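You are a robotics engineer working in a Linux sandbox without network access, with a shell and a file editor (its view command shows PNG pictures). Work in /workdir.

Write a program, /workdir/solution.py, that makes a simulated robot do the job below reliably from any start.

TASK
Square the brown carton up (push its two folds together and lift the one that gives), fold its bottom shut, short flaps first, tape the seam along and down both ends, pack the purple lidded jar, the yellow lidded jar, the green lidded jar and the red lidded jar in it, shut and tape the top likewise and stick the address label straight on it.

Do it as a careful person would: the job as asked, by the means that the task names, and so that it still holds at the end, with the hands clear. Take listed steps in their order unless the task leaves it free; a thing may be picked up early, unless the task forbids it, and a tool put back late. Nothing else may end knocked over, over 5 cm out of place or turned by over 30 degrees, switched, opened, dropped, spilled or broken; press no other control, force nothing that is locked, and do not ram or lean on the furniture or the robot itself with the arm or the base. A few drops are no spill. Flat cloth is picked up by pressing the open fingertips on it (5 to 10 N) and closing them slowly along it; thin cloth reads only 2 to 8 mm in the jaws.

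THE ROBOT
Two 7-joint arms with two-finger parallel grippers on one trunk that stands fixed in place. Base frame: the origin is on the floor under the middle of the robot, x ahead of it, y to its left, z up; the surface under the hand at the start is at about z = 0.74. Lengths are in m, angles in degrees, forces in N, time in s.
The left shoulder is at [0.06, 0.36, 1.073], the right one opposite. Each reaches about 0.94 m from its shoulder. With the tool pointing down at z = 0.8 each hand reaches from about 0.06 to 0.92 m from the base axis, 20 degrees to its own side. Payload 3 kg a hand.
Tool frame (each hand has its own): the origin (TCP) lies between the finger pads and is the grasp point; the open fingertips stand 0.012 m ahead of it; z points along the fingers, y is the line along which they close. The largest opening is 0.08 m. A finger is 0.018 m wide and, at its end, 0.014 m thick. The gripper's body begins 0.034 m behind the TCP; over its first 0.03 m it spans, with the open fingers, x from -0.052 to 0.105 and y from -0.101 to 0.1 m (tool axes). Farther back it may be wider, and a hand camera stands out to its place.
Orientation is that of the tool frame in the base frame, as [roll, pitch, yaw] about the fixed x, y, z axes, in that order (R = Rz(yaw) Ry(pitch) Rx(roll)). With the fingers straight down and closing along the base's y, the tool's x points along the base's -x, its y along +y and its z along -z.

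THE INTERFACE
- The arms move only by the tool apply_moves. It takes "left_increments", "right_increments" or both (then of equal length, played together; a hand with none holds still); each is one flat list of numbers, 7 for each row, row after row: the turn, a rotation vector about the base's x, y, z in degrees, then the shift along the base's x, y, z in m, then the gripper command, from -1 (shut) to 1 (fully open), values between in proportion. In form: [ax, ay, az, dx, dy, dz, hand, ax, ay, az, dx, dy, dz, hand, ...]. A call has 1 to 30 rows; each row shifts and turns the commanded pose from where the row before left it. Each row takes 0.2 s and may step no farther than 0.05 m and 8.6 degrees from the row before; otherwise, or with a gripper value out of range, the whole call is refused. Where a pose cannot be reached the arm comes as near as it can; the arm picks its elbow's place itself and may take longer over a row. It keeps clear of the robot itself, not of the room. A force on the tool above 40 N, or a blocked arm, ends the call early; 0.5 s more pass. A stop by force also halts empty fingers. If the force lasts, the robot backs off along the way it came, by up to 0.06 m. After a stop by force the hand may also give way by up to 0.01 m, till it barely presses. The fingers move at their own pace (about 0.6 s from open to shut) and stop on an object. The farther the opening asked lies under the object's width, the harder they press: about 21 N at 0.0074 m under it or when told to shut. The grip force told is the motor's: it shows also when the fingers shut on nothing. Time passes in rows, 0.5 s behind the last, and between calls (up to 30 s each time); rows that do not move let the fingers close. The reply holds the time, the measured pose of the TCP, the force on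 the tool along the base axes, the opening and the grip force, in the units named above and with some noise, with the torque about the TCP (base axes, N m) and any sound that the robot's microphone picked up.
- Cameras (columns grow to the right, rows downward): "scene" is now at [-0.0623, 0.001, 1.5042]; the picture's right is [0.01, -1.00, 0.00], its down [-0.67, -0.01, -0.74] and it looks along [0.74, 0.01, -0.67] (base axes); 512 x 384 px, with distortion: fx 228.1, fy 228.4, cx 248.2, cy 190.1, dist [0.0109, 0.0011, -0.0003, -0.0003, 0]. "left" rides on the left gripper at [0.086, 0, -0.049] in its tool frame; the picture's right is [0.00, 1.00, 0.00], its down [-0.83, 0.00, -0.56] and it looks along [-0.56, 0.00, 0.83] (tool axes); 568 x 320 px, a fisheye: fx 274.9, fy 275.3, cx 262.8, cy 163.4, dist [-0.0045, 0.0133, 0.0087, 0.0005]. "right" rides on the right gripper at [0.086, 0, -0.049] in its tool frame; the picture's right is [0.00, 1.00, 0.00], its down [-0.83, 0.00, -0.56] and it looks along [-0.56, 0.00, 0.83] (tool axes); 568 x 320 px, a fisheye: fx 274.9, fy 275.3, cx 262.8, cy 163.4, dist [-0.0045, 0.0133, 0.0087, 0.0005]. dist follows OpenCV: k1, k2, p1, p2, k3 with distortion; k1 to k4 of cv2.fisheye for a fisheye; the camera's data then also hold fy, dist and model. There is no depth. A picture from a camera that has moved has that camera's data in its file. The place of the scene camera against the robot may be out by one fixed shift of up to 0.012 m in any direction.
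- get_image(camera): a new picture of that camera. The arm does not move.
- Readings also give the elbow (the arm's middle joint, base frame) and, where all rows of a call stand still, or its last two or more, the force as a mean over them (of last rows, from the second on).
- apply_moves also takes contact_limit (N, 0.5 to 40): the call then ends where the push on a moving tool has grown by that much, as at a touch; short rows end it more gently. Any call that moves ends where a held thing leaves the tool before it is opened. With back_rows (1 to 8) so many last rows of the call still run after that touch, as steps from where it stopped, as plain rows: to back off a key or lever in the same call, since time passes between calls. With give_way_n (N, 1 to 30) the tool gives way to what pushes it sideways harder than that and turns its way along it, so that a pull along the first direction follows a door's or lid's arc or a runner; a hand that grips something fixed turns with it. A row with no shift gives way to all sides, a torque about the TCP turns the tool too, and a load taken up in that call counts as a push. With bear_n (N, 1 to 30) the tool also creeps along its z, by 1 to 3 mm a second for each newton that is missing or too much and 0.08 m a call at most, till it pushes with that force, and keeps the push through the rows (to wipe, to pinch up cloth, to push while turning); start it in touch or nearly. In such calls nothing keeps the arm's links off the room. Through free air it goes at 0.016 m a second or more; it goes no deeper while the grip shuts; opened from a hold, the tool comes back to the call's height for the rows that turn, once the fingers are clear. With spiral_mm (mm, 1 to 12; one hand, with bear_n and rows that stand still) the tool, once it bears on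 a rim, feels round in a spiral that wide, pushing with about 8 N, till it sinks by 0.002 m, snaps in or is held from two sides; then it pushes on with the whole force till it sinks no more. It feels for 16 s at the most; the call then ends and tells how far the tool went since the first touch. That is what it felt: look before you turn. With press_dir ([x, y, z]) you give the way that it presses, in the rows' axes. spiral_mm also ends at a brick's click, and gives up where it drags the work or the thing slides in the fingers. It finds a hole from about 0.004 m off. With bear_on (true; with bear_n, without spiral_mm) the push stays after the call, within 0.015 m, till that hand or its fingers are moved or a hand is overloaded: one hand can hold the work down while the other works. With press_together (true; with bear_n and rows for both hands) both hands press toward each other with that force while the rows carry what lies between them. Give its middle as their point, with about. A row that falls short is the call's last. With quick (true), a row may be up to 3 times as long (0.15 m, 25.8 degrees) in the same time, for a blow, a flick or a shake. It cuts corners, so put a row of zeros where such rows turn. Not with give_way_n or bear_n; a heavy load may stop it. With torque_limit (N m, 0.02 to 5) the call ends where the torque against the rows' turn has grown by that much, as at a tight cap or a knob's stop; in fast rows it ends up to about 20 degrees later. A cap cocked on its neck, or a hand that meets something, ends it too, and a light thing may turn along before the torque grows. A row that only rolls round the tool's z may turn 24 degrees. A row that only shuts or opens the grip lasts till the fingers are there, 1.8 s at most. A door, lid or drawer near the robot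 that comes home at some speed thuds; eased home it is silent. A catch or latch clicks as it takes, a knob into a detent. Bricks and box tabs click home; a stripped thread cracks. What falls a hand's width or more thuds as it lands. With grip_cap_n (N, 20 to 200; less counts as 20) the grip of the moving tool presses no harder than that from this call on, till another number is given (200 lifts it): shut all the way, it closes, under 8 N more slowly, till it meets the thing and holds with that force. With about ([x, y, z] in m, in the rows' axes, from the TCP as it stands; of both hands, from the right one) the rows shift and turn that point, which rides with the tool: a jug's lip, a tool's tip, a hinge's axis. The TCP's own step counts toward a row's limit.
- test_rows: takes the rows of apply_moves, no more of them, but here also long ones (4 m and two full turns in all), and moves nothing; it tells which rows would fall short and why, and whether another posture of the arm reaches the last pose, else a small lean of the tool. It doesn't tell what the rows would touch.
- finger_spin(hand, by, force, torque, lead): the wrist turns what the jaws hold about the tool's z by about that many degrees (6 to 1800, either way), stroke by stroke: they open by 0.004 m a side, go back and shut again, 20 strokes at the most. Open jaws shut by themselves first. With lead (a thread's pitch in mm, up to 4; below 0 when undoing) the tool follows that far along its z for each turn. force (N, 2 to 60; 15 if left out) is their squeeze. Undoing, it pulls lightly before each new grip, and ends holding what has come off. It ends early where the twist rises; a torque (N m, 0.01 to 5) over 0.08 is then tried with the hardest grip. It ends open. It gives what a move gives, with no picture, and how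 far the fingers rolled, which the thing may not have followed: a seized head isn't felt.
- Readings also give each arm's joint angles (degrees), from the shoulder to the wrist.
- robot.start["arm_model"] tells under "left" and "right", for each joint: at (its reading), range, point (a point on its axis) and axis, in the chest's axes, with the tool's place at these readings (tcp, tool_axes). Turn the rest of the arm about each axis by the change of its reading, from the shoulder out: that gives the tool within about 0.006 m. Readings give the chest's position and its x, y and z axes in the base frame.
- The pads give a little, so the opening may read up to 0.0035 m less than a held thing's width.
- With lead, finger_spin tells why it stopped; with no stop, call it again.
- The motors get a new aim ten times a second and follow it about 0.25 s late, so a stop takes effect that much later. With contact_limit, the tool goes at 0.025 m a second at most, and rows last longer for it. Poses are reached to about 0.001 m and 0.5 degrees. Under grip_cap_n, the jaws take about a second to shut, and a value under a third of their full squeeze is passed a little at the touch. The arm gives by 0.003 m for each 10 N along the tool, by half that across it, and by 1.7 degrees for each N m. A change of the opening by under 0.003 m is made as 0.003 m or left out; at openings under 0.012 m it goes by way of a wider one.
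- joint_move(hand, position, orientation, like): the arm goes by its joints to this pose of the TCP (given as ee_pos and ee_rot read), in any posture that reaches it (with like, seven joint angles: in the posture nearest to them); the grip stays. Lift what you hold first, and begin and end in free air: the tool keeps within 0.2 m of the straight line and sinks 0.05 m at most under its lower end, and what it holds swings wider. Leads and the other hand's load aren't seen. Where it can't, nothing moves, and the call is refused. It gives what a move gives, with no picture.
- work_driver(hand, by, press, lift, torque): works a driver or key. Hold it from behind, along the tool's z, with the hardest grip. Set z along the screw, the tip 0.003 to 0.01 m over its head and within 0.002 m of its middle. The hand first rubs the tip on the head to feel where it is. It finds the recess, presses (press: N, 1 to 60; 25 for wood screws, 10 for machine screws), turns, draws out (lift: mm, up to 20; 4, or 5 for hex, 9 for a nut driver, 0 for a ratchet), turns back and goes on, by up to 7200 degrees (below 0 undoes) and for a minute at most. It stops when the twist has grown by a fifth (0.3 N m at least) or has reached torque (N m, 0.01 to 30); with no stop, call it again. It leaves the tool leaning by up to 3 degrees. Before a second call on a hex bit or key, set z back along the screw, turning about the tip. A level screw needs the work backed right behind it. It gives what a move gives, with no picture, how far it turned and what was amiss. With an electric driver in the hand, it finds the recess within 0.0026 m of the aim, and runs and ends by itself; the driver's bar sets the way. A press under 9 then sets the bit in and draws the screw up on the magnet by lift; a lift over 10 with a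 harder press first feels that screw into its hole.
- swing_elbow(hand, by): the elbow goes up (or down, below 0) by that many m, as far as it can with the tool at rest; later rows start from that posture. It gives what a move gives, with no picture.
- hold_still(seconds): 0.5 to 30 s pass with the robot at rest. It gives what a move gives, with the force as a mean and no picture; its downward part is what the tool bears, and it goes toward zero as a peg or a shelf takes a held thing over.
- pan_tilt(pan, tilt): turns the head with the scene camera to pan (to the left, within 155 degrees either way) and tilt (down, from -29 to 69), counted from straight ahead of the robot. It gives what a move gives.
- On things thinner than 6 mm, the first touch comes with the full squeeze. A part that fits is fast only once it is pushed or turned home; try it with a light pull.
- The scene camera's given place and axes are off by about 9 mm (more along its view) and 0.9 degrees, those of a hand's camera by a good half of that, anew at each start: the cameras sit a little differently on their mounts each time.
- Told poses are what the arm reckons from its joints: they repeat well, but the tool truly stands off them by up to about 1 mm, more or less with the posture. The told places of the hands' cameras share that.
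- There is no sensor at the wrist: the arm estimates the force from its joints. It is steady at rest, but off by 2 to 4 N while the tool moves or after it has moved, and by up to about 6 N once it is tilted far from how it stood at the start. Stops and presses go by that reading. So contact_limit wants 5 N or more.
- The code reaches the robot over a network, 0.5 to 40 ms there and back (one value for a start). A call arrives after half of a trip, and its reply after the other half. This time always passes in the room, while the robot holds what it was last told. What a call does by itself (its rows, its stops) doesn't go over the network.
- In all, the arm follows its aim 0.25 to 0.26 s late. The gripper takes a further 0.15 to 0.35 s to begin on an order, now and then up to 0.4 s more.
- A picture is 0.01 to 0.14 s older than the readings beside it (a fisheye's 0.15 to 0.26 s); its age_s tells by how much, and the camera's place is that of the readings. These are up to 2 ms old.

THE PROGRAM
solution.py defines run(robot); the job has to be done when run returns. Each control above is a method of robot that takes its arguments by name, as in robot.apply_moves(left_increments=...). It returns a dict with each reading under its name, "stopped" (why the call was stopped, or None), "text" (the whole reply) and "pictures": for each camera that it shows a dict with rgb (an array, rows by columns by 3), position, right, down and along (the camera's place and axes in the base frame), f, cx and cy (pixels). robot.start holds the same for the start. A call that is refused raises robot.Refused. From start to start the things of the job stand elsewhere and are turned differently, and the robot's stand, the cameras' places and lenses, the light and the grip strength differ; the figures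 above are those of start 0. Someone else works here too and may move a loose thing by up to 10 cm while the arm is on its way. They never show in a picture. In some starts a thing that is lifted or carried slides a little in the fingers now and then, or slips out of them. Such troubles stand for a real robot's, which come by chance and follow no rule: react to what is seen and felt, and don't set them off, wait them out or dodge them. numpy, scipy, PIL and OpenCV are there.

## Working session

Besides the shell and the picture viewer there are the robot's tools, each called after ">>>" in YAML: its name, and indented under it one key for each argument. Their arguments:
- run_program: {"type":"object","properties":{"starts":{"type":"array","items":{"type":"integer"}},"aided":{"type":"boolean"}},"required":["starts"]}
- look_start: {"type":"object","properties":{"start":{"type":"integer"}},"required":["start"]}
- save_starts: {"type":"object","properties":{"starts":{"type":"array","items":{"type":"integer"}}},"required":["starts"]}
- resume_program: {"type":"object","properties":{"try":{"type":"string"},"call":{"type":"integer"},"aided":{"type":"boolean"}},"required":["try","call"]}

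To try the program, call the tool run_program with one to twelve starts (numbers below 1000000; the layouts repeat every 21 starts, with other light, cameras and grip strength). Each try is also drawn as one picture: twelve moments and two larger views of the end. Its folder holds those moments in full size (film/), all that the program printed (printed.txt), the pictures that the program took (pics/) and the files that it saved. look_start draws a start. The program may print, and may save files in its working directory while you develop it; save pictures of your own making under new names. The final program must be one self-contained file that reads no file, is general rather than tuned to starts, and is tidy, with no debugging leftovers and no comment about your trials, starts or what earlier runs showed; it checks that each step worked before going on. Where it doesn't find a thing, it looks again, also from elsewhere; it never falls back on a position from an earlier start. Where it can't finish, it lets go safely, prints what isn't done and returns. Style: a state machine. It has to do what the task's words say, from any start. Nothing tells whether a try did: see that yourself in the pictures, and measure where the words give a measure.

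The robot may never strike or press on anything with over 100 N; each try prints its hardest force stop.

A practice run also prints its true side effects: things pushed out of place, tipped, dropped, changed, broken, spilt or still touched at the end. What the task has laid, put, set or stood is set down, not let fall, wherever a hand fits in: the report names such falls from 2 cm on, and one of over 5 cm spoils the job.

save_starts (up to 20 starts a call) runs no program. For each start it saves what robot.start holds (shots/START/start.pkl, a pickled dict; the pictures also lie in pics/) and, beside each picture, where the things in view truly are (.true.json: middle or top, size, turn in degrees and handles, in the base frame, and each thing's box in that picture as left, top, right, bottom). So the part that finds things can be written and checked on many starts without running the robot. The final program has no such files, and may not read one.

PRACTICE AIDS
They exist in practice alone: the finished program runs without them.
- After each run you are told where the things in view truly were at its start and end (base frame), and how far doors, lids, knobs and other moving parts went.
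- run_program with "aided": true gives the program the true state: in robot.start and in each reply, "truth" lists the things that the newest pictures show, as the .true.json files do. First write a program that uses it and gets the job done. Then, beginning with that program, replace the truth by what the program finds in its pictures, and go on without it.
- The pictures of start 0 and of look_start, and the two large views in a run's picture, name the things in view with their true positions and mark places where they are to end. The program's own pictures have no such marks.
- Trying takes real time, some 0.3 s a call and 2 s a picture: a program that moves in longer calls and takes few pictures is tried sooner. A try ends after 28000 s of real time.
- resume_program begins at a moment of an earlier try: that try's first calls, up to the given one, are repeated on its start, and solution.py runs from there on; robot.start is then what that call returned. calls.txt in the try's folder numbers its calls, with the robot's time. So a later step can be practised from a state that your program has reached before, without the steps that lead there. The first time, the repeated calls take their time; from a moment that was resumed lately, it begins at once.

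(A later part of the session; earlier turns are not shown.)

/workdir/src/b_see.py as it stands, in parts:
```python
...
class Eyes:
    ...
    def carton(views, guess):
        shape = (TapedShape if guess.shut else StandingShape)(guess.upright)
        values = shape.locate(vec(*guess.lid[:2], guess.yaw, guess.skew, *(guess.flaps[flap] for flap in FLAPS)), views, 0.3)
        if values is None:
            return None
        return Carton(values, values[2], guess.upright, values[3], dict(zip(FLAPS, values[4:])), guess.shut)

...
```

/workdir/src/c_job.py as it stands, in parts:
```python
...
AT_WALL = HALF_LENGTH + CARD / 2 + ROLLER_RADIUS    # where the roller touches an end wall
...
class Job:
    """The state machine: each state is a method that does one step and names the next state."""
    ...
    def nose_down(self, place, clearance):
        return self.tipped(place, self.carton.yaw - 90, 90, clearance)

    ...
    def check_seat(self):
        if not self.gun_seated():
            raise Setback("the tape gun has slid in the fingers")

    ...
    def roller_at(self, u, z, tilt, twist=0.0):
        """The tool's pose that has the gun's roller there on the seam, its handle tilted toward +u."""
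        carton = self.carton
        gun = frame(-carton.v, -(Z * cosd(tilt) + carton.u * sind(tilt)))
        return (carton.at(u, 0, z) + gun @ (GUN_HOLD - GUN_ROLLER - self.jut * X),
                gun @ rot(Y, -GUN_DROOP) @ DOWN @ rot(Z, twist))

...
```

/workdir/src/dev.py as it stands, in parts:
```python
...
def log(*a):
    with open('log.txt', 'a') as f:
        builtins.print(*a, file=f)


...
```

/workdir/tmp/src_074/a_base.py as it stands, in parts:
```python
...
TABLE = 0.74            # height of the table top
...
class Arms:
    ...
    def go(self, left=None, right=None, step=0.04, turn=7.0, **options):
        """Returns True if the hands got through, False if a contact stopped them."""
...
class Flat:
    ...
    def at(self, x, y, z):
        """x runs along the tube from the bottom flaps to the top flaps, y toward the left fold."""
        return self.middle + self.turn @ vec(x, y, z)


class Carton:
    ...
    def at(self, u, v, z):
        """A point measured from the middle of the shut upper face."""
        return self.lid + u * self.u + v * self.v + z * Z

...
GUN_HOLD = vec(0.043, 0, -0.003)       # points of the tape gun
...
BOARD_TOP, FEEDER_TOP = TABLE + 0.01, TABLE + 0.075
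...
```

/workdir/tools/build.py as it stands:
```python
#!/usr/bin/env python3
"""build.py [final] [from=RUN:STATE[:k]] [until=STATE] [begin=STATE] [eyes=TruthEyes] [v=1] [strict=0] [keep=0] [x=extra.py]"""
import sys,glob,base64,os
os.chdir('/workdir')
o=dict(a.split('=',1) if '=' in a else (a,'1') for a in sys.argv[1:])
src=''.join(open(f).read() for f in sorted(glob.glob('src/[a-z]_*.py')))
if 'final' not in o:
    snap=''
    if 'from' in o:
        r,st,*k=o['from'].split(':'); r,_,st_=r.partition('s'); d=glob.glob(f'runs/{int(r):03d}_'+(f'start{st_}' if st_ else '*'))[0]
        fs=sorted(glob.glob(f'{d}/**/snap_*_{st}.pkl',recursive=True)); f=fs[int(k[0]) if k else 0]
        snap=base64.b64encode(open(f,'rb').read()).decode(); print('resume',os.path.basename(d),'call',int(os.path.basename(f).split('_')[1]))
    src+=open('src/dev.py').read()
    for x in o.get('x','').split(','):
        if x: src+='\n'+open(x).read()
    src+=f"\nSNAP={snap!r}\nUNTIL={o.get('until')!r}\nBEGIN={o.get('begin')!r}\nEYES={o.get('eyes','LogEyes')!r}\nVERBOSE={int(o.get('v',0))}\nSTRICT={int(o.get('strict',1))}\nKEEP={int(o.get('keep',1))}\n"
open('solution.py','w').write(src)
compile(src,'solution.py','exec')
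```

>>> run_program:
  starts: [3,8]
  aided: false

```text
start 3: the program ran to its end; ended at 807 s after 482 calls; force stops 0; side effects: none; picture: runs/077_start3/film.png
truly, at the start (base frame, m): brown carton middle [0.722, -0.006, 0.742], turned -103.0 degrees; purple lidded jar middle [0.748, 0.287, 0.782], turned -85.0 degrees; brown carton inside top [0.678, 0.004, 0.813], turned -103.0 degrees; yellow lidded jar middle [0.768, 0.199, 0.782], turned -67.0 degrees; green lidded jar middle [0.832, 0.306, 0.782], turned -72.0 degrees; red lidded jar middle [0.852, 0.218, 0.782], turned -89.0 degrees; address label middle [0.848, -0.295, 0.815], turned -93.0 degrees; brown carton back wall middle [0.69, -0.142, 0.751], turned to 178.0 degrees (shut 90.0, open 0.0); brown carton back bottom flap middle [0.606, -0.123, 0.751], turned to 0.0 degrees (shut 90.0, open 0.0); brown carton right bottom flap middle [0.604, -0.148, 0.744], turned to -0.0 degrees (shut 90.0, open 0.0); brown carton back top flap middle [0.774, -0.162, 0.751], turned to 0.0 degrees (shut 90.0, open 0.0); brown carton left wall middle [0.727, 0.018, 0.748], turned to 2.0 degrees (shut 90.0, open 0.0); brown carton front bottom flap middle [0.637, 0.014, 0.742], turned to 0.0 degrees (shut 90.0, open 0.0); brown carton left bottom flap middle [0.647, 0.037, 0.748], turned to 0.0 degrees (shut 90.0, open 0.0); brown carton front top flap middle [0.806, -0.026, 0.742], turned to 0.0 degrees (shut 90.0, open 0.0); brown carton left top flap middle [0.807, 0.0, 0.748], turned to 0.0 degrees (shut 90.0, open 0.0)
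truly, at the end (base frame, m): brown carton middle [0.649, -0.097, 0.861], turned 3.0 degrees; purple lidded jar middle [0.748, 0.287, 0.782], turned -85.0 degrees; brown carton inside top [0.645, -0.026, 0.906], turned 3.0 degrees; yellow lidded jar middle [0.768, 0.199, 0.782], turned -67.0 degrees; green lidded jar middle [0.832, 0.306, 0.782], turned -72.0 degrees; red lidded jar middle [0.852, 0.218, 0.782], turned -89.0 degrees; address label middle [0.848, -0.295, 0.815], turned -93.0 degrees; brown carton front bottom flap middle [0.649, -0.098, 0.948], turned to -1.1 degrees (shut 90.0, open 0.0); brown carton left bottom flap middle [0.557, -0.031, 0.944], turned to 0.0 degrees (shut 90.0, open 0.0); brown carton right bottom flap middle [0.75, -0.02, 0.944], turned to -0.0 degrees (shut 90.0, open 0.0); brown carton back bottom flap middle [0.658, 0.046, 0.948], turned to -0.0 degrees (shut 90.0, open 0.0); brown carton left wall middle [0.557, -0.031, 0.861], turned to 82.8 degrees (shut 90.0, open 0.0); brown carton right wall middle [0.75, -0.02, 0.861], turned to 82.8 degrees (shut 90.0, open 0.0); brown carton back wall middle [0.658, 0.046, 0.861], turned to 97.2 degrees (shut 90.0, open 0.0); brown carton front top flap middle [0.649, -0.097, 0.775], turned to 0.8 degrees (shut 90.0, open 0.0); brown carton left top flap middle [0.557, -0.031, 0.779], turned to -0.0 degrees (shut 90.0, open 0.0)
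truly, parts that move: brown carton back wall turns from 90 (shut) to 0 (open) degrees: 178 at the start, 46.4 to 178 on the way, 97.2 at the end; brown carton back bottom flap turns from 90 (shut) to 0 (open) degrees: 0 at the start, 0 to 0 on the way, -0 at the end; brown carton right bottom flap turns from 90 (shut) to 0 (open) degrees: -0 at the start, -0 to -0 on the way, -0 at the end; brown carton back top flap turns from 90 (shut) to 0 (open) degrees: 0 at the start, 0 to 0 on the way, 0 at the end; brown carton left wall turns from 90 (shut) to 0 (open) degrees: 2 at the start, 2 to 89.7 on the way, 82.8 at the end; brown carton front bottom flap turns from 90 (shut) to 0 (open) degrees: 0 at the start, -3.1 to 1.3 on the way, -1.1 at the end; brown carton left bottom flap turns from 90 (shut) to 0 (open) degrees: 0 at the start, 0 to 0 on the way, 0 at the end; brown carton front top flap turns from 90 (shut) to 0 (open) degrees: 0 at the start, 0 to 0.8 on the way, 0.8 at the end

start 8: the program ran to its end; ended at 903 s after 535 calls; force stops 0; side effects: none; picture: runs/077_start8/film.png
truly, at the start (base frame, m): brown carton middle [0.711, 0.019, 0.742], turned -85.0 degrees; purple lidded jar middle [0.76, 0.311, 0.782], turned -96.0 degrees; brown carton inside top [0.666, 0.015, 0.813], turned -85.0 degrees; yellow lidded jar middle [0.764, 0.221, 0.782], turned -78.0 degrees; green lidded jar middle [0.846, 0.314, 0.782], turned -83.0 degrees; red lidded jar middle [0.85, 0.224, 0.782], turned -100.0 degrees; address label middle [0.836, -0.275, 0.815], turned -99.0 degrees; brown carton back bottom flap middle [0.636, -0.127, 0.751], turned to 0.0 degrees (shut 90.0, open 0.0); brown carton front bottom flap middle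 [0.625, 0.012, 0.742], turned to 0.0 degrees (shut 90.0, open 0.0); brown carton left bottom flap middle [0.627, 0.037, 0.748], turned to 0.0 degrees (shut 90.0, open 0.0); brown carton back wall middle [0.722, -0.121, 0.751], turned to 178.0 degrees (shut 90.0, open 0.0); brown carton left wall middle [0.709, 0.044, 0.748], turned to 2.0 degrees (shut 90.0, open 0.0); brown carton back top flap middle [0.808, -0.114, 0.751], turned to 0.0 degrees (shut 90.0, open 0.0); brown carton front top flap middle [0.797, 0.026, 0.742], turned to 0.0 degrees (shut 90.0, open 0.0); brown carton left top flap middle [0.791, 0.05, 0.748], turned to 0.0 degrees (shut 90.0, open 0.0); label feeder middle [0.861, -0.279, 0.777], turned -99.0 degrees
truly, at the end (base frame, m): brown carton middle [0.655, -0.145, 0.861], turned -6.0 degrees; purple lidded jar middle [0.76, 0.311, 0.782], turned -96.0 degrees; brown carton inside top [0.663, -0.074, 0.906], turned -6.0 degrees; yellow lidded jar middle [0.764, 0.221, 0.782], turned -78.0 degrees; green lidded jar middle [0.846, 0.314, 0.782], turned -83.0 degrees; red lidded jar middle [0.85, 0.224, 0.782], turned -100.0 degrees; address label middle [0.836, -0.275, 0.815], turned -99.0 degrees; brown carton front bottom flap middle [0.655, -0.145, 0.948], turned to 1.1 degrees (shut 90.0, open 0.0); brown carton left bottom flap middle [0.577, -0.065, 0.944], turned to 0.0 degrees (shut 90.0, open 0.0); brown carton right bottom flap middle [0.769, -0.086, 0.944], turned to -0.0 degrees (shut 90.0, open 0.0); brown carton back bottom flap middle [0.69, -0.006, 0.948], turned to 0.0 degrees (shut 90.0, open 0.0); brown carton left wall middle [0.577, -0.065, 0.861], turned to 81.3 degrees (shut 90.0, open 0.0); brown carton right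 wall middle [0.769, -0.085, 0.861], turned to 81.3 degrees (shut 90.0, open 0.0); brown carton back wall middle [0.69, -0.006, 0.861], turned to 98.7 degrees (shut 90.0, open 0.0); brown carton front top flap middle [0.655, -0.145, 0.775], turned to 0.2 degrees (shut 90.0, open 0.0); brown carton left top flap middle [0.577, -0.065, 0.779], turned to 0.0 degrees (shut 90.0, open 0.0)
truly, parts that move: brown carton back bottom flap turns from 90 (shut) to 0 (open) degrees: 0 at the start, 0 to 0 on the way, 0 at the end; brown carton front bottom flap turns from 90 (shut) to 0 (open) degrees: 0 at the start, -3.1 to 1.5 on the way, 1.1 at the end; brown carton left bottom flap turns from 90 (shut) to 0 (open) degrees: 0 at the start, 0 to 0 on the way, 0 at the end; brown carton back wall turns from 90 (shut) to 0 (open) degrees: 178 at the start, 47.3 to 178 on the way, 98.7 at the end; brown carton left wall turns from 90 (shut) to 0 (open) degrees: 2 at the start, 2 to 89 on the way, 81.3 at the end; brown carton back top flap turns from 90 (shut) to 0 (open) degrees: 0 at the start, 0 to 0 on the way, 0 at the end; brown carton front top flap turns from 90 (shut) to 0 (open) degrees: 0 at the start, 0 to 0.5 on the way, 0.2 at the end; brown carton left top flap turns from 90 (shut) to 0 (open) degrees: 0 at the start, 0 to 0 on the way, 0 at the end
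```

```bash
cd /workdir; grep -H -E "SLIP|CYCLES|SETBACK" runs/077_*/log.txt | cut -c1-200; for f in runs/077_*/log.txt; do tail -4 $f | cut -c1-120; done
```

```text
runs/077_start3/log.txt:SLIP? 67 stopped in row 8 (left hand): the held thing left the tool; the commanded pose is now the measured one
runs/077_start3/log.txt:CYCLES 67
runs/077_start8/log.txt:CYCLES 77
480 t805 grasp:991 |L [660,-143,1020] F[0.8,0.0,-1.5] g2.1
481 t807 stand_carton:2042 |L [653,-87,1030] F[0.8,1.8,-0.8] g0.0 STOP stopped in row 8 (left hand): the held thing left
SLIP? 67 stopped in row 8 (left hand): the held thing left the tool; the commanded pose is now the measured one
CYCLES 67
533 t900 stand_carton:2042 |L [662,-144,1004] F[-0.3,1.0,0.1] g2.3
534 t901 stand_carton:2043 |L [662,-144,994] F[0.8,0.6,0.7] g2.3
535 t903 stand_carton:2044 |L [662,-144,994] F[0.8,0.9,0.3] g20.1
CYCLES 77
```

```bash
cd /workdir; cat > exp/s7.py <<'E'
# fetch the gun again and again (real carton) until it slips; then the real program goes on
LOOP = dict(count=collections.Counter(), over=set())
def looping(self):
    return self.carton.upright not in LOOP['over'] and LOOP['count'][self.carton.upright] <= 22

_far = Job.tape_far_end
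def tape_far_end(self):
    up = self.carton.upright
    LOOP['count'][up] += 1
    if not looping(self):
        return _far(self)
    for k in [k for k in self.visits if k[0] in ('take_gun', 'carry_gun', 'tape_far_end', 'return_gun', 'seize_gun')]:
        del self.visits[k]
    self.arms.go(right=self.roller_at(AT_WALL + 0.012, -0.05, 5), step=0.02)
    self.check_seat()
    over = FEEDER_TOP + 0.015 - TABLE
    self.arms.go(right=[self.nose_down(self.carton.at(AT_WALL + 0.055, v, 0), over) for v in (-0.04, -0.15)] + [self.nose_down(self.gun_home.at(GUN_HOLD), over)], step=0.03)
    return 'return_gun'
Job.tape_far_end = tape_far_end

_seize = Job.seize_gun
def seize_gun(self):
    return 'take_gun' if looping(self) else _seize(self)
Job.seize_gun = seize_gun

def ending(name):
    old = getattr(Job, name)
    def f(self):
        if self.carton is not None and LOOP['count'][self.carton.upright] + (self.gun_astray) > 0 and looping(self):
            LOOP['over'].add(self.carton.upright)
            log('   LOOP OVER after', LOOP['count'][self.carton.upright])
        return old(self)
    setattr(Job, name, f)
ending('recover'); ending('trail_gun')
E
python3 tools/build.py strict=0 keep=0 x=exp/s7.py; cat tools/sum.sh
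```

```text
#!/bin/bash
# summary of the last N runs
for R in $(ls -d /workdir/runs/* | tail -${1:-1}); do echo "## $R  last: $(grep '^==' $R/log.txt | tail -1)"; grep -B${2:-1} "SETBACK\|STOP\|Error\|REFUSED" $R/log.txt | cut -c1-${3:-230}; done
```

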